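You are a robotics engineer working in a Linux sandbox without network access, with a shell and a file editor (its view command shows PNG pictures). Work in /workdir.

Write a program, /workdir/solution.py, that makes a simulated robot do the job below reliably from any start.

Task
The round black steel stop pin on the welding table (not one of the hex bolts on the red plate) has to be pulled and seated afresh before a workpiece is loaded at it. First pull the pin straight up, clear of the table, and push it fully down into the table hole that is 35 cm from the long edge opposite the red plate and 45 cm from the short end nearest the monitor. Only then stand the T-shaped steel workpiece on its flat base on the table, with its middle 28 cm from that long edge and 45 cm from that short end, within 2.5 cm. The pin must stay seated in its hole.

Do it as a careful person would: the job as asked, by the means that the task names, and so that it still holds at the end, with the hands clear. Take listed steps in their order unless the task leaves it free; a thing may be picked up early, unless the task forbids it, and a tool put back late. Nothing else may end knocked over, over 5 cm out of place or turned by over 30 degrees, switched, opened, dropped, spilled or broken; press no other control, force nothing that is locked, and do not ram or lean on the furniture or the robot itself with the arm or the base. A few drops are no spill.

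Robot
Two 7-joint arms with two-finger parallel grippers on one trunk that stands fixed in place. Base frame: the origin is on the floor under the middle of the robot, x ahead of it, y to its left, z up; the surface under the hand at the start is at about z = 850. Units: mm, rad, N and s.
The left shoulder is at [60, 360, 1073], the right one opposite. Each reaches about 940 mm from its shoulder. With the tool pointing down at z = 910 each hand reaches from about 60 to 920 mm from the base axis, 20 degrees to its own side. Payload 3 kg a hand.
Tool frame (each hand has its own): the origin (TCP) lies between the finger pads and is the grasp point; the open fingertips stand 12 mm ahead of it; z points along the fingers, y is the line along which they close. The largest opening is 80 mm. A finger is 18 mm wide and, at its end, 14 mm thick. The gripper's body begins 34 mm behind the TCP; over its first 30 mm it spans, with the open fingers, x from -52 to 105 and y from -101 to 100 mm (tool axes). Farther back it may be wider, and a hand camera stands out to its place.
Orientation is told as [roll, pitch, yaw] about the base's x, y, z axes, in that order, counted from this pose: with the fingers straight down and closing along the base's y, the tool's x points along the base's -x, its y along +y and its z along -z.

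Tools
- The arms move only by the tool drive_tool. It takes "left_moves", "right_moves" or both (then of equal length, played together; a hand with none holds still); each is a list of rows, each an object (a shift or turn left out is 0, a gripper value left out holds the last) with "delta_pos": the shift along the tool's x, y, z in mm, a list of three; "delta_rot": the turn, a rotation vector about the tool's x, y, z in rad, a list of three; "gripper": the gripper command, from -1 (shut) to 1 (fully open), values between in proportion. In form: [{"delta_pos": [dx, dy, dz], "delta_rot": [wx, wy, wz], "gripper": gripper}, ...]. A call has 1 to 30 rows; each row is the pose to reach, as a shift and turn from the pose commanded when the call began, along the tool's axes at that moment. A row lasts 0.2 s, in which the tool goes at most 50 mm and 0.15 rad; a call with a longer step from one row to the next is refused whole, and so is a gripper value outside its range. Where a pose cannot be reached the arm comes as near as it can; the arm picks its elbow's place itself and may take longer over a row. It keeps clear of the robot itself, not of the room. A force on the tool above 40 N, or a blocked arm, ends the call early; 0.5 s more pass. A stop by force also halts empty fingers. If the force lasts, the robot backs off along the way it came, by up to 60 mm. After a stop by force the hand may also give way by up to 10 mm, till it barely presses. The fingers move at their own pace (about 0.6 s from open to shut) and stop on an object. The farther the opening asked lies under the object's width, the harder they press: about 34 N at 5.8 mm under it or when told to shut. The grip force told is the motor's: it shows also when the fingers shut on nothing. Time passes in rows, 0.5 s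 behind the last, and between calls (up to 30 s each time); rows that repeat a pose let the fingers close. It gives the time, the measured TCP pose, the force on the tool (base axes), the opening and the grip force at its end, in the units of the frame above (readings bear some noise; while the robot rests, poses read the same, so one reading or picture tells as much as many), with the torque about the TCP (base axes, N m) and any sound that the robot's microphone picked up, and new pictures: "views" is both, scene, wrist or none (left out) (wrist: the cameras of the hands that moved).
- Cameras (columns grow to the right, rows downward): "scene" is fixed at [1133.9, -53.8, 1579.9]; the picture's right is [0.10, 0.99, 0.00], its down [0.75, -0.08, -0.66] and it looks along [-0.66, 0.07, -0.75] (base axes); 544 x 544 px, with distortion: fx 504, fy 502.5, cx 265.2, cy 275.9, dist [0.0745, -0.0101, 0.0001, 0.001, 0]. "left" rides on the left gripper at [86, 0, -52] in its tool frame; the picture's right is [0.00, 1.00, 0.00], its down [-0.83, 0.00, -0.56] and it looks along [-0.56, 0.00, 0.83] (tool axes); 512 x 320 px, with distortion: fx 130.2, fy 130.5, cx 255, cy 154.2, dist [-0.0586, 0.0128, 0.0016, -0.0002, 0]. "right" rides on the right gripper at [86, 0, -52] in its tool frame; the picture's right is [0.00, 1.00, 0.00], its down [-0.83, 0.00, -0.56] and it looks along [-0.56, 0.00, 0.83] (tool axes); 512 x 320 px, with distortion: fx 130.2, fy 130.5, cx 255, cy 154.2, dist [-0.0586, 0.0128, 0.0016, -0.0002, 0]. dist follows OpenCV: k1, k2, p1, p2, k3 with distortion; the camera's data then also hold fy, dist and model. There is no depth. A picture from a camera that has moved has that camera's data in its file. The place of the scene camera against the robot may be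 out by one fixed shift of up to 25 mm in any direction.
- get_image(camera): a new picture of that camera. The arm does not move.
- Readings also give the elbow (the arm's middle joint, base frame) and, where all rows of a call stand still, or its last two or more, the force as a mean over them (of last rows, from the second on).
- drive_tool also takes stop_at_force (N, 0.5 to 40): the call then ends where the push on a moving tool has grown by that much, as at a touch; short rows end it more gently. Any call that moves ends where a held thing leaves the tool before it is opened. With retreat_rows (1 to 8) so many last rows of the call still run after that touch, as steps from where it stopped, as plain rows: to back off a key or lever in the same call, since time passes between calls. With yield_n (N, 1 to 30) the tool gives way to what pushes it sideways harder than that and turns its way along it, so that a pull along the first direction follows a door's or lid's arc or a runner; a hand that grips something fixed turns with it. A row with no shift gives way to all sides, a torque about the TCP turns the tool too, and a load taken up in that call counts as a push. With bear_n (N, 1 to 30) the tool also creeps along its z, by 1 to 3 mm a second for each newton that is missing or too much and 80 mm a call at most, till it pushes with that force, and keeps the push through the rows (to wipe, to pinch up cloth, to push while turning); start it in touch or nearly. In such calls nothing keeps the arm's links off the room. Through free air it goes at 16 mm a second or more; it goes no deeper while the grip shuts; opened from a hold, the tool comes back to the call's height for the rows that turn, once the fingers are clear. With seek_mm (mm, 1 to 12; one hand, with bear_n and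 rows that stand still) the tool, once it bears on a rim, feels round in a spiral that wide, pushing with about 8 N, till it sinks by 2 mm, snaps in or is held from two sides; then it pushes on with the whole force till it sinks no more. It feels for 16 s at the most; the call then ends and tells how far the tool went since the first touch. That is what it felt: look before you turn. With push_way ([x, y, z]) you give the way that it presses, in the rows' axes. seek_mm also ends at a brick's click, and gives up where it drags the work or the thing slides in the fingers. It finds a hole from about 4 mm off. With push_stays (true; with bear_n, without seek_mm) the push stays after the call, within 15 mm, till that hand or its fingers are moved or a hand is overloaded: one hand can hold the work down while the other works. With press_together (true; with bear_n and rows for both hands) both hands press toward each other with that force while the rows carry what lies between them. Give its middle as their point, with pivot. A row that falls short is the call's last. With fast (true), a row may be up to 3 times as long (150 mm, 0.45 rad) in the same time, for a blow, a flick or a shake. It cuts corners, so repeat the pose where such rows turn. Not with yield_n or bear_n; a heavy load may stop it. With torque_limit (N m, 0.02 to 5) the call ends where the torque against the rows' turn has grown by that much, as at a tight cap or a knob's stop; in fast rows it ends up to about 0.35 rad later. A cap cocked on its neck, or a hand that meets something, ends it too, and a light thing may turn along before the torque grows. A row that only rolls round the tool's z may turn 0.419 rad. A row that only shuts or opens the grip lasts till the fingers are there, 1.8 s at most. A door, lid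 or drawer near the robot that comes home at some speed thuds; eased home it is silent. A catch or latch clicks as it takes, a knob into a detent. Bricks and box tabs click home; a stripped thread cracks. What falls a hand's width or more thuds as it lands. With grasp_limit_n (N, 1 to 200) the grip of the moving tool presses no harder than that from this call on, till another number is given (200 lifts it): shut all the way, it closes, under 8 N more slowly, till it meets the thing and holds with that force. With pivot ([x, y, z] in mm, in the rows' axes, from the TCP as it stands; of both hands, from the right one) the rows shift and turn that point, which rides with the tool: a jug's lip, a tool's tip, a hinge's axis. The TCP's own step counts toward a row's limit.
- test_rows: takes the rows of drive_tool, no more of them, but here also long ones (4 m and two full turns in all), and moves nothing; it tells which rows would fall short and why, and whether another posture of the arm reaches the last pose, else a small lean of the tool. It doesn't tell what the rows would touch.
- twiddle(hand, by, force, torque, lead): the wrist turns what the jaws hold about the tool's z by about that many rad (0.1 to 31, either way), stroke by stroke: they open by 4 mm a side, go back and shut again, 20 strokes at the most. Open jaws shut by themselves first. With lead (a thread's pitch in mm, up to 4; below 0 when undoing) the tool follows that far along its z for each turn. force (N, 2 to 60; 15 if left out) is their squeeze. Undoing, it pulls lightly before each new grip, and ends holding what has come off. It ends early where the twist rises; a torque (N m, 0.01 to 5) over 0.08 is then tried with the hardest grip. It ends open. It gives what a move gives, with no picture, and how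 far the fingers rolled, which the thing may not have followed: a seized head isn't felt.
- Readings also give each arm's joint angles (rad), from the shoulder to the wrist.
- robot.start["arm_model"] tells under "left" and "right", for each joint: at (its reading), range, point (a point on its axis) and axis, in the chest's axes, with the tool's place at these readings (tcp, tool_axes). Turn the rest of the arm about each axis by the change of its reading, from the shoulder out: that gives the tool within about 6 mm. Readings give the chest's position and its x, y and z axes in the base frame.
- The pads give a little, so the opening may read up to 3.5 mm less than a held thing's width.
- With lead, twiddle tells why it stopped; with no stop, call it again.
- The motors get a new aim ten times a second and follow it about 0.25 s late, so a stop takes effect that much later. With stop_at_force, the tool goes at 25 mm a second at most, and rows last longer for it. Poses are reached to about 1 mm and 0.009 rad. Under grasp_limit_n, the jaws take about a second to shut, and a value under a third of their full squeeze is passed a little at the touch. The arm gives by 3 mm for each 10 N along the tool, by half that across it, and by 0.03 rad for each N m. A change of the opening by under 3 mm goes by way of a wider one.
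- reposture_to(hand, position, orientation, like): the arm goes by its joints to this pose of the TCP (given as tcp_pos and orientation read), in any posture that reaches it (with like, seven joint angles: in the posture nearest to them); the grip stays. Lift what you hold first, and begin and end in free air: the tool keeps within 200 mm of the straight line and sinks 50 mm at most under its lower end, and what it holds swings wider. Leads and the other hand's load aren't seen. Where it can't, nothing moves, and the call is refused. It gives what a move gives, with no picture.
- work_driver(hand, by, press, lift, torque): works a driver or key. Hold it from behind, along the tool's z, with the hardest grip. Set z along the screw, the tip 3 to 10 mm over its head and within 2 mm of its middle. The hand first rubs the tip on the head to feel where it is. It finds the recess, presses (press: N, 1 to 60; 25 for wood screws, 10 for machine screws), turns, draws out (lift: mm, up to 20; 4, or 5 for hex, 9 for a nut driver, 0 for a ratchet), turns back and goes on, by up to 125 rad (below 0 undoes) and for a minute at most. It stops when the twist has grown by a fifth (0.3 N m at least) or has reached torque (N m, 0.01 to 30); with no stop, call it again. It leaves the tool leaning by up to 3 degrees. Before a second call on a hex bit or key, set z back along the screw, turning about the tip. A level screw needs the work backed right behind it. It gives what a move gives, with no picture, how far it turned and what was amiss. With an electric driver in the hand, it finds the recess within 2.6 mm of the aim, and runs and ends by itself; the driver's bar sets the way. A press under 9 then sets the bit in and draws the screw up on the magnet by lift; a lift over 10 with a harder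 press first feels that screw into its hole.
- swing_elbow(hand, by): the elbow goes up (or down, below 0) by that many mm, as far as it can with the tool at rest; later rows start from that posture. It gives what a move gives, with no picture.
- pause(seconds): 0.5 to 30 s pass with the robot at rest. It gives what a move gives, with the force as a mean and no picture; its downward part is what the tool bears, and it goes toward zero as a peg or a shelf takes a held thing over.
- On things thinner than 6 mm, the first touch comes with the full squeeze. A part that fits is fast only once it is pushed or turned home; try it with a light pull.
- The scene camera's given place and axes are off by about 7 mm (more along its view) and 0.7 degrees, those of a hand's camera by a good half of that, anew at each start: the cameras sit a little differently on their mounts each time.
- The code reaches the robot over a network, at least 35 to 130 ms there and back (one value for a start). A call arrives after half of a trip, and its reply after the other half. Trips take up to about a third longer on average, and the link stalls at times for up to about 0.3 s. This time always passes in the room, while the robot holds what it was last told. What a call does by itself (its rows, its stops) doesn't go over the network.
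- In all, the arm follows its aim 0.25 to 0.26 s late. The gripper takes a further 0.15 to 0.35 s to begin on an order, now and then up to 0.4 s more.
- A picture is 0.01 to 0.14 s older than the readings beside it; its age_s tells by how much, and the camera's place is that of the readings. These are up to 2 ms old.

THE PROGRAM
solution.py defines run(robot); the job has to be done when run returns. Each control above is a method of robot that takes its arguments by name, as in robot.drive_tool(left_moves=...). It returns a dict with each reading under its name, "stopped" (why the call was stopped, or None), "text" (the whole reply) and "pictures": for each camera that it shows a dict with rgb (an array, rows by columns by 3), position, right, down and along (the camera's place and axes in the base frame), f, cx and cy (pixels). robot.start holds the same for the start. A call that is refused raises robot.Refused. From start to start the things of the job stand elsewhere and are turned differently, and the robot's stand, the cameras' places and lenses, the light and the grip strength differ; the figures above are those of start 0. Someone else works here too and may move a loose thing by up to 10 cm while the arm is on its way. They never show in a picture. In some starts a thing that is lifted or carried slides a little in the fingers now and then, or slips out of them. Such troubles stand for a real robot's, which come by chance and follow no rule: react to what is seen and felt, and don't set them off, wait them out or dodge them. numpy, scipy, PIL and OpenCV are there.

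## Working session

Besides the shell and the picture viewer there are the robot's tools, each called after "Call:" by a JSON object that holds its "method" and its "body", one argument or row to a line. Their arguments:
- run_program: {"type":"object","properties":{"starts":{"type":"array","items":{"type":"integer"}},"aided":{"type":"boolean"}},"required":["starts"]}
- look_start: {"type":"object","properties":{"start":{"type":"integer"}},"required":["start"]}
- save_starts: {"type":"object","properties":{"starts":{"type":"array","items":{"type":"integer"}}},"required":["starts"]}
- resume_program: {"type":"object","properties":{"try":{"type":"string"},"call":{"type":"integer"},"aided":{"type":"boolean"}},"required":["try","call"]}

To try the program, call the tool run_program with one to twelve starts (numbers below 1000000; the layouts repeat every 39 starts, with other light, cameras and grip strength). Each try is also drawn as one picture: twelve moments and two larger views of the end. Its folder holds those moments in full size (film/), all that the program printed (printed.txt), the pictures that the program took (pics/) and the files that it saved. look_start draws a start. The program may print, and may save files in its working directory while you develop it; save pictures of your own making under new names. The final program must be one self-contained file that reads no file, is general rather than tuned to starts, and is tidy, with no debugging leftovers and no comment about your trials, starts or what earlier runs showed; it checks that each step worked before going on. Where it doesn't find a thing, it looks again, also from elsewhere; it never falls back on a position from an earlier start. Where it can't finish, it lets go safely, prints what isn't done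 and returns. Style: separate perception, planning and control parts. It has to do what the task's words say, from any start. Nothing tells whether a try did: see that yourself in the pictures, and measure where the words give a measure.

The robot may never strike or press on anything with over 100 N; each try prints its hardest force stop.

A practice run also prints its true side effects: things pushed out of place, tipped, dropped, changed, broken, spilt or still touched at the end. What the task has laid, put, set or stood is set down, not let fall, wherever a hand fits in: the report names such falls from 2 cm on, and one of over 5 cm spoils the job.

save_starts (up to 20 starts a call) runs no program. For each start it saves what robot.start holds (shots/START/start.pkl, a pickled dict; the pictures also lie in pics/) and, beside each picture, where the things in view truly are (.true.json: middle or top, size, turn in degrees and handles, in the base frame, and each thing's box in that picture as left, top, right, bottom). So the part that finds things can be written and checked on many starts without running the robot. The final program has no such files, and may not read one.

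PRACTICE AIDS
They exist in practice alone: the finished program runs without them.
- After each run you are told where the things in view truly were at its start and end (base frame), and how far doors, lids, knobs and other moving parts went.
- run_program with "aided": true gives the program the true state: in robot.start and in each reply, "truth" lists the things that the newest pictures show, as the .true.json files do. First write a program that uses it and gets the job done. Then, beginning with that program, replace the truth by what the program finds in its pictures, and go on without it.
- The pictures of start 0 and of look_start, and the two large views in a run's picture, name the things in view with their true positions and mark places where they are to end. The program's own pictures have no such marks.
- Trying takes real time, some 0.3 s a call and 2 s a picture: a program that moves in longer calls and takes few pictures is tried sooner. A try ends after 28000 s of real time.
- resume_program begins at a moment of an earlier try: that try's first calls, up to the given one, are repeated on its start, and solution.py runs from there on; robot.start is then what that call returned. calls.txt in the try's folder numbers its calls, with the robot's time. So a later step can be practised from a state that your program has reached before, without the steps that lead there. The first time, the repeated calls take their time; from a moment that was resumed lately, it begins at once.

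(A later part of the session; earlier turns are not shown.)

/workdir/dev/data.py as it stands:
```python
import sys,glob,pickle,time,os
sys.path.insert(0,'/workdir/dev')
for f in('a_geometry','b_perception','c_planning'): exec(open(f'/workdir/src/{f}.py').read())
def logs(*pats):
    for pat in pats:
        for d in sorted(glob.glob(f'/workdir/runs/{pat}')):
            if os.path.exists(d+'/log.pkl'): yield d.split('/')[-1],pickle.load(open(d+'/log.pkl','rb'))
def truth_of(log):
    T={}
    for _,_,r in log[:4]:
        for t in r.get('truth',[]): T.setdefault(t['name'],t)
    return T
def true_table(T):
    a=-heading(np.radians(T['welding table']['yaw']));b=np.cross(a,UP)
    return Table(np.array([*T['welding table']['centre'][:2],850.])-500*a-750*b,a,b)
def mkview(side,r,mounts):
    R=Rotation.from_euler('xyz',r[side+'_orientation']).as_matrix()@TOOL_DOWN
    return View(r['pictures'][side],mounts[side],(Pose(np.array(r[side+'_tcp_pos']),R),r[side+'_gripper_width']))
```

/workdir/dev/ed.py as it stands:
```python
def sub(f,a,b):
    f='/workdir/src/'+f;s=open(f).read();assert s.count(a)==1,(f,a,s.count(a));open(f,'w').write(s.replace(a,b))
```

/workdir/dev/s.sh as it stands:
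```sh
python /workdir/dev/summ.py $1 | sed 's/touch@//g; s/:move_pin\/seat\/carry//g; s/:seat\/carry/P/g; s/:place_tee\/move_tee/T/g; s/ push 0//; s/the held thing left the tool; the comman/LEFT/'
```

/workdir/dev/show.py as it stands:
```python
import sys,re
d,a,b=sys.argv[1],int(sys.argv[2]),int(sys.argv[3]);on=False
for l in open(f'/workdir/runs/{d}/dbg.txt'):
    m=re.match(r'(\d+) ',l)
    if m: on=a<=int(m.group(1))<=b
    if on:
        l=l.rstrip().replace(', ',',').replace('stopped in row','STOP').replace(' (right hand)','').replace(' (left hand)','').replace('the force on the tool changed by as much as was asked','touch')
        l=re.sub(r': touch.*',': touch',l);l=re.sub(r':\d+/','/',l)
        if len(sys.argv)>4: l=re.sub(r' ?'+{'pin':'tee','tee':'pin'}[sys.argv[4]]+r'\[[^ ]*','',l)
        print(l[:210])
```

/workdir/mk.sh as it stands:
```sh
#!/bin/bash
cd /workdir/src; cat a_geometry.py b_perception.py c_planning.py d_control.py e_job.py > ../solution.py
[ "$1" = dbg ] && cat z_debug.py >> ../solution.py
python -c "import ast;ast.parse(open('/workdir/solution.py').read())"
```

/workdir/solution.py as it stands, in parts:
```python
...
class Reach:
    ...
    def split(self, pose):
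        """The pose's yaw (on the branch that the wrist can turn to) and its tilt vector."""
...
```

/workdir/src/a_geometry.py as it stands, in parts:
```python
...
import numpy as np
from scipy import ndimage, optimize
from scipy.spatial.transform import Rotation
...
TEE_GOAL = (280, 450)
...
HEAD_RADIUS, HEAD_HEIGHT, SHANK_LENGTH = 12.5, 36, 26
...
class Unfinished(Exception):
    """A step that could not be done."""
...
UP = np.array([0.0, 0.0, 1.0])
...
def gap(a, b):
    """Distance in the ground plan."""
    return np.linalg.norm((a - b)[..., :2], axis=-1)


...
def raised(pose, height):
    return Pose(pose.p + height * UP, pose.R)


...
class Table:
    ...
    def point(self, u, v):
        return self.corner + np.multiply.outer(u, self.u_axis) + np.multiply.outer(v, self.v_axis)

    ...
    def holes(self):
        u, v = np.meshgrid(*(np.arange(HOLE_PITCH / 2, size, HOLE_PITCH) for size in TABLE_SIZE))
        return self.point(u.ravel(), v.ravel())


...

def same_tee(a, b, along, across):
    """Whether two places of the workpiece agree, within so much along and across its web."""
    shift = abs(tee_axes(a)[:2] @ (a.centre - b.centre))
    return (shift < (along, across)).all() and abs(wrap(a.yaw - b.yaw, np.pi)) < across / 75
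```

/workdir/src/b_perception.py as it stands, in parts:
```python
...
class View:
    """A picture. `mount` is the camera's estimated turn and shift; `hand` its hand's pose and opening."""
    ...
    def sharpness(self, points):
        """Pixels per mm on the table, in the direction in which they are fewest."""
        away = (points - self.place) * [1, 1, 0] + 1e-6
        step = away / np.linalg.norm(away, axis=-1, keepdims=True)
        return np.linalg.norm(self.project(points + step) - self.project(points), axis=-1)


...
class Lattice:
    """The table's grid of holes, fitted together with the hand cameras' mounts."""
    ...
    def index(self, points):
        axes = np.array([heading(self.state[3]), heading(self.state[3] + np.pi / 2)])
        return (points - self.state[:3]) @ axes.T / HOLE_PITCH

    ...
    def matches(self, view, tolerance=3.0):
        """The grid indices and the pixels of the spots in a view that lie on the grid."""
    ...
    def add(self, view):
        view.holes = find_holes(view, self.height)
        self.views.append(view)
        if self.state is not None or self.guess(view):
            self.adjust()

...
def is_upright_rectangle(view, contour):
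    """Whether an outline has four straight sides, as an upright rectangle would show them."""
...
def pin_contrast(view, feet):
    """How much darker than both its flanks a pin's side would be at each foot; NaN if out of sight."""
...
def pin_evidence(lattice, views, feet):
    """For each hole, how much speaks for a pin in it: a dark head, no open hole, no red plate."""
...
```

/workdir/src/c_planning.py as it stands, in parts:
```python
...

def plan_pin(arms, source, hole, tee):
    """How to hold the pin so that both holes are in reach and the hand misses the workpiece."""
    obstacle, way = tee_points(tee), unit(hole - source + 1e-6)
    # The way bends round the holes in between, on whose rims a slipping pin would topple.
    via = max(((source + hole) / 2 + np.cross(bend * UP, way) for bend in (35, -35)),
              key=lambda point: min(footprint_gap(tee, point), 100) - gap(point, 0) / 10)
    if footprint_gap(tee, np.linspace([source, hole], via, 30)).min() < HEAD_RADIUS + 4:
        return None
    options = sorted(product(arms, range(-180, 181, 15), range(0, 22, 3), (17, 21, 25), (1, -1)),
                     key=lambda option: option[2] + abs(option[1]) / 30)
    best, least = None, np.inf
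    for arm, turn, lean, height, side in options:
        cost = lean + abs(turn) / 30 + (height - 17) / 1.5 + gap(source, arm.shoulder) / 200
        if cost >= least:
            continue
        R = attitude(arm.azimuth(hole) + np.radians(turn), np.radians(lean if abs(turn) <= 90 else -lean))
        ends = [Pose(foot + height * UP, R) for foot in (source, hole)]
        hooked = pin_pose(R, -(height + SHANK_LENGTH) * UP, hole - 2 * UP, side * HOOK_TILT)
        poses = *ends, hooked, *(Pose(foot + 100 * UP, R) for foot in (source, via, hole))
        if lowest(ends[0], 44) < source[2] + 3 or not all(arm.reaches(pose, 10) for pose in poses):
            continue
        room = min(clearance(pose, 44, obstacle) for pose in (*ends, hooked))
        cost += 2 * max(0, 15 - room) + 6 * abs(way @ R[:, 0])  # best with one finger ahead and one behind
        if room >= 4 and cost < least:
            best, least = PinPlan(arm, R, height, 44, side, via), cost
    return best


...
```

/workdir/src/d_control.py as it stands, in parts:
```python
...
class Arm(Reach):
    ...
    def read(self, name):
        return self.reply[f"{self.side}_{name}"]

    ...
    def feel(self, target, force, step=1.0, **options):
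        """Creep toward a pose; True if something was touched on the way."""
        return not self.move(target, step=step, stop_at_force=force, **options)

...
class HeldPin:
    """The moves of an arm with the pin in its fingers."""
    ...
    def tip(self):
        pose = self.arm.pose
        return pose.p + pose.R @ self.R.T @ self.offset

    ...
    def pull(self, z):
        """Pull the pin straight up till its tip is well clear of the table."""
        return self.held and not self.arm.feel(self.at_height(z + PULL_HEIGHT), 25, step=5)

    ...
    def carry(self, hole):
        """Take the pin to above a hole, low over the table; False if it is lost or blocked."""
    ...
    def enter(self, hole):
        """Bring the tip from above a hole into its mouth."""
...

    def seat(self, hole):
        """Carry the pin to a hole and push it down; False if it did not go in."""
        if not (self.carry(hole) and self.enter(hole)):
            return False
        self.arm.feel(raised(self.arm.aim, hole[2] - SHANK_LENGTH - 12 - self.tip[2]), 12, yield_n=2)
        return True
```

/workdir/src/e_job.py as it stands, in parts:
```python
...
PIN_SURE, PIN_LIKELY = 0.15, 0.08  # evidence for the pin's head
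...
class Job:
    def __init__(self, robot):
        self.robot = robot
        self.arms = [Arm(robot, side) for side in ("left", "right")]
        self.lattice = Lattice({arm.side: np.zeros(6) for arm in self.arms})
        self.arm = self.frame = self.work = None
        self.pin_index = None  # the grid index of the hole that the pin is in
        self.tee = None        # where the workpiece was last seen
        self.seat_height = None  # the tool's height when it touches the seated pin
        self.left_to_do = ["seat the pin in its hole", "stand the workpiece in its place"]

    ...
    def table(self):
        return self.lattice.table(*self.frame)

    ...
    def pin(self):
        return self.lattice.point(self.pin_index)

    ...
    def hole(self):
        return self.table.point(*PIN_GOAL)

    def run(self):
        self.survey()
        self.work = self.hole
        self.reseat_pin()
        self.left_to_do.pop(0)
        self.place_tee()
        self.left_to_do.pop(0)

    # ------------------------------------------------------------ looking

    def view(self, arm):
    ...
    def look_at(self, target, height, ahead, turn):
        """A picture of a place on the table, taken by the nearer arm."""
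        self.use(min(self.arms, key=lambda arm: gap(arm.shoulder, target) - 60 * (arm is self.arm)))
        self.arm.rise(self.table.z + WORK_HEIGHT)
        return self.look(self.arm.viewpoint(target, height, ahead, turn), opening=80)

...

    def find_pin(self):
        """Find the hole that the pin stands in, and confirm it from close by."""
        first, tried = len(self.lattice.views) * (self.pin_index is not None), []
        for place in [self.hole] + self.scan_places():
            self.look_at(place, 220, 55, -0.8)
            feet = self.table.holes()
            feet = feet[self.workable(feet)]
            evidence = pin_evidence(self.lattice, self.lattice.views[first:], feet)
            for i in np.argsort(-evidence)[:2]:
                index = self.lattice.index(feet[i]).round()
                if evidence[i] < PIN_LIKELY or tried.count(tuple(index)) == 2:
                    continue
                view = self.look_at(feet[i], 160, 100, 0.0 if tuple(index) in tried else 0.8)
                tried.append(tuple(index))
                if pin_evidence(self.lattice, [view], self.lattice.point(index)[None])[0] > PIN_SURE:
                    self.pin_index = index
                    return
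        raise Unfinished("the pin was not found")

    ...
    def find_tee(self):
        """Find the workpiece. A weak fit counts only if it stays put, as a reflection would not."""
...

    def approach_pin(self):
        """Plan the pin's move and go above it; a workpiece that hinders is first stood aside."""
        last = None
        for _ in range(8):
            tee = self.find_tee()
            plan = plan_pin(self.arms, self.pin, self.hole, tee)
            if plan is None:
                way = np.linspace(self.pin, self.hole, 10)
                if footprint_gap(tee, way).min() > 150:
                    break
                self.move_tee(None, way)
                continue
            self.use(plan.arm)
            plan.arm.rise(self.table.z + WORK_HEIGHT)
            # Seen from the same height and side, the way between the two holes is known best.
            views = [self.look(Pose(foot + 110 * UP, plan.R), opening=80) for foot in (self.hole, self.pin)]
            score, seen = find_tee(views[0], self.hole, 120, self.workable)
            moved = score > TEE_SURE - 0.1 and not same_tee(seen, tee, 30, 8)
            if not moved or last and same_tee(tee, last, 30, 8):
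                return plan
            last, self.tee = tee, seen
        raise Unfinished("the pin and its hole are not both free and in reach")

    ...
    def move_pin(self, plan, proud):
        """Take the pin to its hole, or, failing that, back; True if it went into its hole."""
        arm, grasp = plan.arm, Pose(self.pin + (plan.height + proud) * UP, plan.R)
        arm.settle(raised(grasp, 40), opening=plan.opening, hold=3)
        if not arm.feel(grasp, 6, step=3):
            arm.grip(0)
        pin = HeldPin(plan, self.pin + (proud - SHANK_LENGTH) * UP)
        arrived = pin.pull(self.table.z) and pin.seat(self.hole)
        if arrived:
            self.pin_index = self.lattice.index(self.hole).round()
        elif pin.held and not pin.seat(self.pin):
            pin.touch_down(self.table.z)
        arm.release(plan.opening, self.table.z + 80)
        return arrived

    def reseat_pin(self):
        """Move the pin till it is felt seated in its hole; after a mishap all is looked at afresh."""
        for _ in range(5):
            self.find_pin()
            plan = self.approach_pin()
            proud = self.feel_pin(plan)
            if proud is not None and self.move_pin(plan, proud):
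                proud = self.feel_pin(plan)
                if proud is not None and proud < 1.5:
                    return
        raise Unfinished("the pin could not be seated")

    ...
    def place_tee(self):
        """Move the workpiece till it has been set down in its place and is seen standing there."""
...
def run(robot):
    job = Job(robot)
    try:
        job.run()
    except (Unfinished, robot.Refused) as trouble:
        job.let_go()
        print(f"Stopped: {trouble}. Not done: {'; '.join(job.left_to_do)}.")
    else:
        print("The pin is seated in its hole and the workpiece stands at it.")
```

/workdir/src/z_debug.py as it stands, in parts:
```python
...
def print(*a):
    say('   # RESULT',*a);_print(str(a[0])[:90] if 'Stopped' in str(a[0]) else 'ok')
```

```bash
cd /workdir/dev && python - <<'E'
from ed import sub
P='c_planning.py';C='d_control.py';J='e_job.py'
sub(P,"def plan_pin(arms, source, hole, tee):","def plan_pin(arms, source, hole, tee, margin):")
sub(P,"via, 30)).min() < HEAD_RADIUS + 4:","via, 30)).min() < HEAD_RADIUS + margin:")
s=open('/workdir/src/'+C).read()
a=s.index('    def seat(')
s=s[:a]+'''    def push(self, z):
        """Push the pin down its hole; False if it stops short."""
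        self.arm.feel(raised(self.arm.aim, z - SHANK_LENGTH - 12 - self.tip[2]), 12, yield_n=2)
        return self.tip[2] < z - SHANK_LENGTH + 3.5

    def move_to(self, hole):
        return self.pull(hole[2]) and self.carry(hole) and self.enter(hole) and self.push(hole[2])
'''
open('/workdir/src/'+C,'w').write(s)
sub(J,"""        arrived = pin.pull(self.table.z) and pin.seat(self.hole)
        if arrived:
            self.pin_index = self.lattice.index(self.hole).round()
        elif pin.held and not pin.seat(self.pin):
""","""        arrived = pin.move_to(self.hole)
        if arrived:
            self.pin_index = self.lattice.index(self.hole).round()
        elif not pin.move_to(self.pin) and pin.held:
""")
sub(J,"def approach_pin(self):","def approach_pin(self, margin):")
sub(J,"plan_pin(self.arms, self.pin, self.hole, tee)","plan_pin(self.arms, self.pin, self.hole, tee, margin)")
sub(J,"""                way = np.linspace(self.pin, self.hole, 10)
""","""                way = np.vstack([np.linspace(self.pin, self.hole, 10), self.table.point(*TEE_GOAL)])
""")
sub(J,"""        for _ in range(5):
            self.find_pin()
            plan = self.approach_pin()
""","""        for margin in (0, 8, 15, 15, 15):
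            self.find_pin()
            plan = self.approach_pin(margin)
""")
sub(J,"""                view = self.look_at(feet[i], 160, 100, 0.0 if tuple(index) in tried else 0.8)
                tried.append(tuple(index))
                if pin_evidence(self.lattice, [view], self.lattice.point(index)[None])[0] > PIN_SURE:
                    self.pin_index = index
                    return
""","""                tried.append(tuple(index))
                if self.sees_pin(index, 0.8 if tried.count(tuple(index)) == 1 else 0.0):
                    self.pin_index = index
                    return
""")
sub(J,"""    def find_pin(self):
""","""    def sees_pin(self, index, turn):
        \"\"\"Whether a close look shows the pin in the hole with this grid index.\"\"\"
        view = self.look_at(self.lattice.point(index), 160, 100, turn)
        return pin_evidence(self.lattice, [view], self.lattice.point(index)[None])[0] > PIN_SURE

    def find_pin(self):
""")
sub(J,"""        self.place_tee()
        self.left_to_do.pop(0)
""","""        self.place_tee()
        self.left_to_do.pop(0)
        if not any(self.sees_pin(self.pin_index, turn) for turn in (0.8, -0.8, 0)):
            raise Unfinished("the pin is not seen in its hole any more")
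""")
sub(J,"""["seat the pin in its hole", "stand the workpiece in its place"]""","""["seat the pin in its hole", "stand the workpiece in its place",
                           "confirm that the pin has stayed seated"]""")
E
cd .. && sed -i 's/:seat\\\/carry\/P/:move_to\\\/carry\/P/; s/:move_pin\\\/seat\\\/carry/:move_pin\\\/move_to\\\/carry/' dev/s.sh && cat dev/s.sh && ./mk.sh dbg
```

```text
python /workdir/dev/summ.py $1 | sed 's/touch@//g; s/:move_pin\/move_to\/carry//g; s/:move_to\/carry/P/g; s/:place_tee\/move_tee/T/g; s/ push 0//; s/the held thing left the tool; the comman/LEFT/'
```

Call:
{"method": "run_program", "body": {
  "starts": [202,241,280,319],
  "aided": true
}}

```text
start 202: the program ran to its end; ended at 236 s after 80 calls; force stops 0; side effects: none; picture: runs/028_start202/film.png
truly, at the start (base frame, mm): steel stop pin middle [750.0, 250.0, 855.0], turned 180.0 degrees; fifth row seventh column table hole top [750.0, 50.0, 824.0], turned 180.0 degrees; tacked steel tee middle [724.0, -45.0, 875.0], turned 180.0 degrees; welding table middle [900.0, -250.0, 425.0], turned 180.0 degrees
truly, at the end (base frame, mm): steel stop pin middle [750.0, 50.0, 855.0], turned -179.0 degrees; fifth row seventh column table hole top [750.0, 50.0, 824.0], turned 180.0 degrees; tacked steel tee middle [681.0, 49.0, 875.0], turned -180.0 degrees; welding table middle [900.0, -250.0, 425.0], turned 180.0 degrees
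ok

start 241: the program ran to its end; ended at 243 s after 78 calls; force stops 0; side effects: none; picture: runs/028_start241/film.png
truly, at the start (base frame, mm): steel stop pin middle [750.0, 250.0, 855.0], turned 180.0 degrees; fifth row seventh column table hole top [750.0, 50.0, 824.0], turned 180.0 degrees; tacked steel tee middle [724.0, -45.0, 875.0], turned 180.0 degrees; welding table middle [900.0, -250.0, 425.0], turned 180.0 degrees
truly, at the end (base frame, mm): steel stop pin middle [750.0, 50.0, 855.0], turned -179.0 degrees; fifth row seventh column table hole top [750.0, 50.0, 824.0], turned 180.0 degrees; tacked steel tee middle [681.0, 51.0, 875.0], turned -180.0 degrees; welding table middle [900.0, -250.0, 425.0], turned 180.0 degrees
ok

start 280: the program ran to its end; ended at 205 s after 70 calls; force stops 0; side effects: none; picture: runs/028_start280/film.png
truly, at the start (base frame, mm): steel stop pin middle [750.0, 250.0, 855.0], turned 180.0 degrees; fifth row seventh column table hole top [750.0, 50.0, 824.0], turned 180.0 degrees; tacked steel tee middle [724.0, -45.0, 875.0], turned 180.0 degrees; welding table middle [900.0, -250.0, 425.0], turned 180.0 degrees
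truly, at the end (base frame, mm): steel stop pin middle [750.0, 50.0, 855.0], turned -180.0 degrees; fifth row seventh column table hole top [750.0, 50.0, 824.0], turned 180.0 degrees; tacked steel tee middle [679.0, 51.0, 875.0], turned 180.0 degrees; welding table middle [900.0, -250.0, 425.0], turned 180.0 degrees; sooty gas nozzle middle [1054.0, -302.0, 883.0], turned -93.0 degrees
ok

start 319: the program ran to its end; ended at 215 s after 75 calls; force stops 0; side effects: none; picture: runs/028_start319/film.png
truly, at the start (base frame, mm): steel stop pin middle [750.0, 250.0, 855.0], turned 180.0 degrees; fifth row seventh column table hole top [750.0, 50.0, 824.0], turned 180.0 degrees; tacked steel tee middle [724.0, -45.0, 875.0], turned 180.0 degrees; welding table middle [900.0, -250.0, 425.0], turned 180.0 degrees
truly, at the end (base frame, mm): steel stop pin middle [750.0, 50.0, 855.0], turned -180.0 degrees; fifth row seventh column table hole top [750.0, 50.0, 824.0], turned 180.0 degrees; tacked steel tee middle [680.0, 50.0, 875.0], turned 180.0 degrees; welding table middle [900.0, -250.0, 425.0], turned 180.0 degrees
ok
```

```bash
cd /workdir && dev/s.sh 028; grep -h "move_to.*push\|push/feel" runs/028*/dbg.txt | cut -c1-150
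```

```text
202 fr 3 pin 0.36,0.42,0.12,0.42 hook 1 top 898.5,898.3 tee .77,.78,.80,.80,.59,.83,.64,.82,.82,.89
241 fr 3 pin 0.42,0.43,0.28 hook 1 top 898.3,898.1 tee .92,.75,.54,.91,.86,.86,.55,.89,.88,.86 21:approach_pin/move_tee
280 fr 3 pin 0.37,0.21,0.16 hook 1 top 898.3,898.2 tee .85,.84,.92,.89,.82,.93,.78,.94 53T
319 fr 3 pin 0.39,0.42,0.42 hook 1 top 898.2,898.1 tee .81,.81,.87,.92,.85,.92,.86,.89 56T
55 l move_to:927/push/feel 165.3 [751.3, 50.3, 868.3] [0.004, 0.004, 0.366] F [-0.4, 0.9, 0.3] w 24.6 32.0 | pin[750, 50, 855],-179.0,0 tee[725, -120,
55 l move_to:927/push/feel 173.5 [750.8, 49.5, 865.7] [0.005, -0.002, -0.154] F [0.3, 0.2, 1.7] w 24.6 31.5 | pin[750, 50, 855],-179.0,0 tee[615, -84,
36 l move_to:927/push/feel 109.3 [750.7, 50.2, 875.9] [0.004, -0.005, 0.625] F [0.4, 0.2, -0.6] w 24.7 22.9 | pin[750, 50, 855],-180.0,0 tee[724, -45,
39 l move_to:927/push/feel 114.2 [748.5, 48.9, 877.4] [0.003, 0.002, 0.364] F [0.1, 1.8, 1.1] w 24.6 45.7 | pin[750, 50, 855],-180.0,0 tee[724, -45, 8
```

```bash
cd /workdir/dev && cat > t_pin4.py <<'E'
from data import *
pos=[];neg=[]
for name,log in logs(*sys.argv[1:]):
    T=truth_of(log);table=true_table(T);mounts={s:np.zeros(6) for s in('left','right')};L=Lattice(mounts)
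    n=0
    for side,tag,r in log:
        if side=='both':
            for s in mounts: L.add(mkview(s,r,mounts))
            continue
        n+=1
        z=r[side+'_tcp_pos'][2];close=tag.startswith('look_at') and abs(z-1011)<5
        v=mkview(side,r,mounts)
        if n<7 or close: L.add(v)
        if not close: continue
        tr={t['name']:t for t in r['truth']}
        if 'steel stop pin' not in tr or abs(tr['steel stop pin']['centre'][2]-855)>2: continue
        feet=L.point(L.index(table.holes()).round());idx=L.index(feet).round();pin=np.array(tr['steel stop pin']['centre'])
        c=pin_contrast(v,feet);w=v.sharpness(feet);found=(idx[:,None]==L.matches(v,0.5)[0]).all(2).any(1)
        tee=tr.get('tacked steel tee')
        for i in np.flatnonzero(np.isfinite(c)&(w>0.28)):
            if gap(feet[i],pin)<10: pos.append((round(float(c[i]),2),bool(found[i]),name))
            else: neg.append((round(float(c[i]),2),bool(found[i]),name,feet[i][:2].round().tolist()))
print(len(pos),sorted(pos)[:8]);print('found pos',sorted(p for p in pos if p[1])[:8]);print(len(neg),sorted(neg)[::-1][:10])
E
(OMP_NUM_THREADS=1 timeout 550 python t_pin4.py '028*' '027*' '026*' > /tmp/n1 &  OMP_NUM_THREADS=1 timeout 550 python t_pin4.py '022*' '020*' '019*' > /tmp/n2; wait); cat /tmp/n1 /tmp/n2
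```

```text
32 [(0.39, False, '028_start241'), (0.44, True, '028_start202'), (0.48, False, '027_start190'), (0.52, False, '026_start178'), (0.53, True, '028_start280'), (0.57, False, '027_start182'), (0.59, False, '027_start183'), (0.61, False, '027_start168')]
found pos [(0.44, True, '028_start202'), (0.53, True, '028_start280'), (0.61, True, '026_start168'), (0.66, True, '028_start319'), (0.69, True, '027_start180'), (0.76, True, '026_start176'), (0.77, True, '026_start173'), (0.78, True, '026_start179')]
415 [(0.51, True, '028_start280', [650.0, 50.0]), (0.39, True, '028_start202', [651.0, 50.0]), (0.27, False, '027_start181', [550.0, 100.0]), (0.26, True, '027_start185', [990.0, -211.0]), (0.17, False, '027_start186', [949.0, -251.0]), (0.12, True, '028_start202', [551.0, 150.0]), (0.12, False, '026_start171', [901.0, -50.0]), (0.09, True, '026_start179', [649.0, 150.0]), (0.08, True, '028_start319', [749.0, -49.0]), (0.08, True, '028_start241', [751.0, -50.0])]
36 [(0.52, False, '020_start138'), (0.58, False, '019_start122'), (0.65, False, '022_start147'), (0.65, True, '022_start151'), (0.66, False, '020_start131'), (0.66, False, '020_start134'), (0.66, False, '022_start143'), (0.66, False, '022_start152')]
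found pos [(0.65, True, '022_start151'), (0.77, True, '020_start140'), (0.78, True, '020_start139'), (0.8, True, '019_start127'), (0.83, True, '019_start120'), (0.83, True, '022_start148'), (0.86, True, '019_start117'), (0.89, True, '020_start130')]
473 [(0.61, False, '020_start135', [601.0, 99.0]), (0.31, False, '019_start123', [549.0, 99.0]), (0.25, True, '022_start146', [991.0, -212.0]), (0.15, True, '022_start142', [950.0, -202.0]), (0.14, False, '022_start147', [949.0, -251.0]), (0.12, False, '020_start132', [899.0, -51.0]), (0.12, False, '020_start129', [600.0, 150.0]), (0.12, False, '019_start118', [550.0, 101.0]), (0.09, True, '020_start138', [750.0, 201.0]), (0.09, False, '019_start126', [948.0, -0.0])]
```

```bash
cd /workdir && ./mk.sh && python - <<'E'
import re,ast
s=open('solution.py').read()
names=set()
t=ast.parse(s)
for n in ast.walk(t):
    if isinstance(n,(ast.FunctionDef,ast.ClassDef)): names.add(n.name)
    if isinstance(n,ast.Name) and isinstance(n.ctx,ast.Store): names.add(n.id)
    if isinstance(n,ast.Attribute) and isinstance(n.ctx,ast.Store): names.add(n.attr)
    if isinstance(n,ast.alias): names.add(n.asname or n.name)
print([n for n in names if len(re.findall(r'\b'+n+r'\b',s))<2])
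for i,l in enumerate(s.split('\n'),1):
    if len(l)>110: print(i,len(l),l)
print(len(s.split('\n')))
E
python -m pyflakes solution.py 2>&1 | head; python -m pycodestyle --max-line-length=115 solution.py 2>&1 | head; grep -n -B3 -A1 "^# =====" solution.py | head -40
```

```text
['ndimage']
385 113             if lit > wall - 0.05 and dim < lit - 0.2 and frame < lit - 1 and is_upright_rectangle(view, contour):
421 111     plan = np.r_[[(5, -19), (5, -17)], HEAD_RADIUS * np.c_[np.cos(angles), np.sin(angles)], [(5, 17), (5, 19)]]
1053 111         return find_tee(View(reply["pictures"]["scene"], np.zeros(6)), self.hole, 400, self.workable)[1].centre
1224
python3.13: No module named pyflakes
python3.13: No module named pycodestyle
30-    """A step that could not be done."""
31-
32-
33:# ======================================================================== geometry
34-
--
124-    shift = abs(tee_axes(a)[:2] @ (a.centre - b.centre))
125-    return (shift < (along, across)).all() and abs(wrap(a.yaw - b.yaw, np.pi)) < across / 75
126-
127:# ======================================================================== perception
128-
--
494-    _, tee = match_tee(view, near, np.radians(np.arange(0, 180, 3)), radius, 2.5, allowed)
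495-    return match_tee(view, tee.centre, tee.yaw + np.radians(np.arange(-3, 3.1, 0.5)), 14, 1.0, allowed)
496-
497:# ======================================================================== planning
498-
--
724-            return plan._replace(route=route)
725-    return None
726-
727:# ======================================================================== control
728-
--
926-    def move_to(self, hole):
927-        return self.pull(hole[2]) and self.carry(hole) and self.enter(hole) and self.push(hole[2])
928-
929:# ======================================================================== the job
930-
```

```bash
cd /workdir/dev && python - <<'E'
from ed import sub
A='a_geometry.py';B='b_perception.py';P='c_planning.py';C='d_control.py';J='e_job.py'
sub(A,"from scipy import ndimage, optimize","from scipy import optimize")
sub(A,"UP])\n\n\n\ndef same_tee","UP])\n\n\ndef same_tee")
for f in (B,P,C,J):
    s=open('/workdir/src/'+f).read();open('/workdir/src/'+f,'w').write('\n\n'+s.lstrip('\n').rstrip('\n')+'\n')
s=open('/workdir/src/'+A).read();open('/workdir/src/'+A,'w').write(s.rstrip('\n')+'\n')
sub(B,"""            if lit > wall - 0.05 and dim < lit - 0.2 and frame < lit - 1 and is_upright_rectangle(view, contour):
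""","""            glows = lit > max(wall - 0.05, dim + 0.2, frame + 1)
            if glows and is_upright_rectangle(view, contour):
""")
sub(B,"""    plan = np.r_[[(5, -19), (5, -17)], HEAD_RADIUS * np.c_[np.cos(angles), np.sin(angles)], [(5, 17), (5, 19)]]
    columns = feet[:, None] + plan @ np.stack([front, np.cross(UP, front)], 1)
""","""    head = HEAD_RADIUS * np.c_[np.cos(angles), np.sin(angles)]
    spots = np.r_[[(5, -19), (5, -17)], head, [(5, 17), (5, 19)]]
    columns = feet[:, None] + spots @ np.stack([front, np.cross(UP, front)], 1)
""")
sub(J,"""        return find_tee(View(reply["pictures"]["scene"], np.zeros(6)), self.hole, 400, self.workable)[1].centre
""","""        _, tee = find_tee(View(reply["pictures"]["scene"], np.zeros(6)), self.hole, 400, self.workable)
        return tee.centre
""")
sub(J,"""    except (Unfinished, robot.Refused) as trouble:
""","""    except Exception as trouble:  # whatever ends the job, nothing may stay in the fingers
""")
E
cd .. && cp src/z_debug.py src/z_debug.keep && cat >> src/z_debug.py <<'E'
_push=HeldPin.push;_n=[0,0]
def _p(s,z):
    r=_push(s,z);_n[0]+=1;return r and (_n[0]>1 or _MODE!=0)
HeldPin.push=_p
_pp=plan_pin
def plan_pin(arms,source,hole,tee,margin):
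    p=_pp(arms,source,hole,tee,margin);_n[1]+=1
    return p._replace(via=tee.centre*[1,1,0]+[0,0,hole[2]]) if p and _n[1]==1 and _MODE==1 else p
_run2=run
def run(robot):
    global _MODE
    _MODE=int(abs(np.array(robot.start['truth'][0]['centre'])[0])>0 and any('tee' in t['name'] and t['centre'][1]>-20 for t in robot.start['truth']))
    _run2(robot)
E
./mk.sh dbg; mv src/z_debug.keep src/z_debug.py
```

```text
(no output)
```

Call:
{"method": "run_program", "body": {
  "starts": [191,214],
  "aided": true
}}

```text
start 191: the program ran to its end; ended at 257 s after 92 calls; force stops 0; side effects: none; picture: runs/029_start191/film.png
truly, at the start (base frame, mm): steel stop pin middle [750.0, 250.0, 855.0], turned 180.0 degrees; fifth row seventh column table hole top [750.0, 50.0, 824.0], turned 180.0 degrees; tacked steel tee middle [756.0, -159.0, 875.0], turned 180.0 degrees; welding table middle [900.0, -250.0, 425.0], turned 180.0 degrees
truly, at the end (base frame, mm): steel stop pin middle [750.0, 50.0, 855.0], turned -179.0 degrees; fifth row seventh column table hole top [750.0, 50.0, 824.0], turned 180.0 degrees; tacked steel tee middle [680.0, 50.0, 875.0], turned -180.0 degrees; welding table middle [900.0, -250.0, 425.0], turned 180.0 degrees; sooty gas nozzle middle [1054.0, -302.0, 883.0], turned -93.0 degrees
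truly, parts that move: pliers handle turns from 24 (shut) to 0 (open) degrees: -0 at the start, -0 to -0 on the way, -0 at the end
ok

start 214: the program ran to its end; ended at 320 s after 111 calls; force stops 0; side effects: none; picture: runs/029_start214/film.png
truly, at the start (base frame, mm): steel stop pin middle [750.0, 300.0, 855.0], turned 10.0 degrees; fifth row seventh column table hole top [750.0, 0.0, 824.0], turned 180.0 degrees; tacked steel tee middle [790.0, -8.0, 875.0], turned 180.0 degrees; welding table middle [900.0, -300.0, 425.0], turned 180.0 degrees
truly, at the end (base frame, mm): steel stop pin middle [750.0, 0.0, 855.0], turned 12.0 degrees; fifth row seventh column table hole top [750.0, 0.0, 824.0], turned 180.0 degrees; tacked steel tee middle [681.0, 1.0, 875.0], turned 180.0 degrees; welding table middle [900.0, -300.0, 425.0], turned 180.0 degrees; sooty gas nozzle middle [1054.0, -352.0, 883.0], turned -93.0 degrees
truly, parts that move: pliers handle turns from 24 (shut) to 0 (open) degrees: -0 at the start, -0 to -0 on the way, -0 at the end
ok
```

```bash
cd /workdir && dev/s.sh 029; python dev/show.py 029_start214 16 60 | grep -v "straighten\|hook\|#" | cut -c1-190
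```

```text
191 fr 3 pin 0.4,0.42,0.42 hook 1 top 898.3,898.2 tee .96,.97,.38,.88,.87,.88,.83,.85,.83,.84,.81,.95 64T
214 fr 3 pin 0.36,0.42,0.12,-0.28,0.03,0.03,0.3,-0.28,-0.21,0.04,0.4,0.42,0.28 hook 2 top 898.4,898.7,898.7 tee .95,.80,.74,.80,.76,.80,.78,.89 20P 23P
16 l reseat_pin/move_pin/grip 56.8 [751.9,299.6,875.5] [0.0,-0.051,0.042] F [0.1,0.7,0.2] w 24.5 24.3 | pin[750,299,855],11.0,0 tee[790,-8,875],180.0,0 |
17 l move_to/pull/feel 59.6 [752.1,299.5,927.4] [0.0,-0.051,0.044] F [-0.6,-0.9,-1.7] w 24.5 24.0 | pin[750,299,907],11.0,0 tee[790,-8,875],180.0,0 |
18 l move_to/carry/feel 62.1 [752.8,299.9,909.2] [0.0,-0.051,0.042] F [0.0,0.1,-1.6] w 24.5 23.8 | pin[751,300,889],11.0,0 tee[790,-8,875],180.0,0 |
19 l move_pin/move_to/carry 68.9 [771.7,152.9,909.9] [0.0,-0.051,0.042] F [-0.5,0.2,-0.8] w 24.5 24.2 | pin[770,153,890],11.0,0 tee[790,-8,875],180.0,0 |
20 l move_pin/move_to/carry 72.0 [778.4,100.4,909.1] [0.0,-0.051,0.042] F [0.8,-0.2,-2.0] w 24.5 23.9 | pin[777,100,889],11.0,0 tee[790,-12,875],179.0,0 | STOP 13: touch
21 l move_pin/move_to/carry 73.8 [778.4,100.4,909.4] [0.0,-0.051,0.042] F [0.1,-0.1,-1.7] w 24.5 24.0 | pin[777,100,889],11.0,0 tee[790,-12,875],179.0,0 |
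22 l move_to/carry/feel 75.1 [778.3,100.6,909.9] [0.0,-0.051,0.042] F [0.1,0.1,-1.7] w 24.5 23.7 | pin[777,100,889],11.0,0 tee[790,-12,875],179.0,0 |
23 l move_pin/move_to/carry 76.7 [778.5,97.1,910.2] [0.0,-0.056,0.042] F [0.1,-0.8,-1.5] w 24.5 24.1 | pin[777,97,890],11.0,0 tee[791,-15,875],179.0,0 | STOP 3: touch
24 l move_pin/move_to/carry 78.5 [778.6,97.1,910.2] [0.0,-0.056,0.042] F [0.0,0.1,-1.7] w 24.5 24.2 | pin[777,97,890],11.0,0 tee[791,-15,875],179.0,0 |
25 l move_to/pull/feel 79.9 [778.9,96.8,927.4] [0.0,-0.056,0.042] F [0.0,-0.2,-1.0] w 24.5 24.5 | pin[777,97,907],11.0,0 tee[791,-15,875],179.0,0 |
26 l move_to/carry/feel 82.3 [778.9,97.0,909.1] [0.0,-0.056,0.042] F [0.2,0.1,-2.1] w 24.5 24.0 | pin[777,97,889],11.0,0 tee[791,-15,875],179.0,0 |
27 l move_pin/move_to/carry 89.0 [758.6,244.9,909.2] [0.0,-0.056,0.042] F [-0.6,1.5,-2.3] w 24.5 23.9 | pin[757,245,889],11.0,0 tee[791,-15,875],179.0,0 |
28 l move_pin/move_to/carry 91.8 [751.3,299.8,909.0] [0.0,-0.056,0.042] F [-0.3,0.3,-1.5] w 24.5 24.3 | pin[750,300,889],11.0,0 tee[791,-15,875],179.0,0 |
29 l carry/settle/travel 92.6 [751.4,299.6,909.2] [0.0,-0.056,0.042] F [0.1,-0.0,-1.4] w 24.5 24.0 | pin[750,299,889],11.0,0 tee[791,-15,875],179.0,0 |
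30 l enter/touch_down/feel 95.5 [751.6,298.9,901.4] [0.0,-0.056,0.042] F [0.7,-0.5,-0.5] w 24.5 23.9 | pin[750,299,881],11.0,0 tee[791,-15,875],179.0,0 | STOP 11: touch
42 l _p/push/feel 118.0 [752.1,299.8,875.2] [0.01,-0.045,0.042] F [-0.7,0.7,0.9] w 24.5 24.0 | pin[750,300,855],11.0,0 tee[791,-15,875],179.0,0 | STOP 24: touch
43 l move_pin/release/grip 119.6 [752.1,299.8,875.1] [0.01,-0.045,0.042] F [0.1,-0.1,0.1] w 43.4 0.0 | pin[750,300,855],11.0,0 tee[791,-15,875],179.0,0 |
44 l release/rise/travel 120.9 [752.4,299.8,930.1] [0.009,-0.045,0.042] F [0.5,0.9,0.6] w 43.4 0.1 | pin[750,300,855],11.0,0 tee[791,-15,875],179.0,0 |
45 l look_at/rise/travel 121.9 [752.4,299.1,981.3] [0.009,-0.045,0.042] F [0.3,-0.1,0.2] w 43.4 0.1 | pin[750,300,855],11.0,0 tee[791,-15,875],179.0,0 |
46 l look_at/look/travel 125.1 [734.9,52.2,1070.2] [0.004,-0.004,-1.281] F [-0.1,-0.3,-0.0] w 79.6 0.1 | pin[750,300,855],11.0,0 tee[791,-15,875],179.0,0 |
47 l look_at/look/travel 129.4 [661.2,56.8,1010.3] [-0.004,-0.004,0.44] F [-0.1,0.4,-0.2] w 79.6 0.0 | pin[750,300,855],11.0,0 tee[791,-15,875],179.0,0 |
48 l look_at/look/travel 133.9 [757.5,72.8,1070.8] [0.0,-0.002,-1.245] F [0.0,0.2,0.1] w 79.6 0.1 | pin[750,300,855],11.0,0 tee[791,-15,875],179.0,0 |
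49 l look_at/look/travel 136.4 [590.9,53.4,1069.8] [-0.002,-0.004,-1.386] F [-0.3,-0.1,-0.5] w 79.6 0.1 | pin[750,300,855],11.0,0 tee[791,-15,875],179.0,0 |
50 l look_at/use/travel 139.6 [419.4,399.8,1182.6] [-0.006,-0.004,0.0] F [0.1,0.4,-0.2] w 79.6 0.0 | pin[750,300,855],11.0,0 tee[791,-15,875],179.0,0 |
51 r look_at/look/travel 142.8 [775.7,-215.1,1069.4] [0.002,0.0,-0.654] F [0.5,0.3,0.1] w 80.1 0.1 | pin[750,300,855],11.0,0 tee[791,-15,875],179.0,0 |
52 r look_at/look/travel 147.9 [450.6,-897.8,1013.9] [0.0,0.003,-0.036] F [-0.3,-0.5,0.1] w 80.1 0.1 | pin[750,300,855],11.0,0 tee[791,-15,875],179.0,0 |
53 r look_at/look/travel 150.4 [523.3,-969.1,1011.1] [0.0,0.003,-0.028] F [0.7,-0.2,0.2] w 80.1 0.0 | pin[750,300,855],11.0,0 tee[791,-15,875],179.0,0 |
54 l look_at/look/travel 153.9 [789.3,293.4,1069.9] [0.004,-0.002,-0.946] F [0.3,-0.0,0.2] w 79.6 0.0 | pin[750,300,855],11.0,0 tee[791,-15,875],179.0,0 |
55 l look_at/look/travel 156.6 [571.3,295.5,1070.3] [0.0,-0.003,-1.004] F [-0.5,-0.2,0.1] w 79.6 0.0 | pin[750,300,855],11.0,0 tee[791,-15,875],179.0,0 |
56 l look_at/look/travel 161.1 [675.9,233.9,1010.8] [-0.002,0.0,0.716] F [0.2,-0.2,-0.1] w 79.6 0.1 | pin[750,300,855],11.0,0 tee[791,-15,875],179.0,0 |
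57 l look_at/look/travel 164.8 [744.8,15.3,1020.4] [0.004,-0.002,-0.462] F [-0.3,-0.4,0.4] w 79.6 0.1 | pin[750,300,855],11.0,0 tee[791,-15,875],179.0,0 |
58 l approach_pin/look/travel 170.4 [751.3,-0.5,960.7] [0.0,-0.054,0.04] F [0.0,0.0,0.1] w 79.6 0.0 | pin[750,300,855],11.0,0 tee[791,-15,875],179.0,0 |
59 l approach_pin/look/travel 173.7 [750.8,299.1,958.9] [0.0,-0.054,0.04] F [-0.2,0.3,-0.2] w 79.6 0.1 | pin[750,300,855],11.0,0 tee[791,-15,875],179.0,0 |
60 l feel_pin_top/settle/travel 176.5 [750.7,300.2,931.3] [0.0,-0.052,0.049] F [0.3,-0.1,-0.2] w 0.1 18.4 | pin[750,300,855],11.0,0 tee[791,-15,875],179.0,0 |
```

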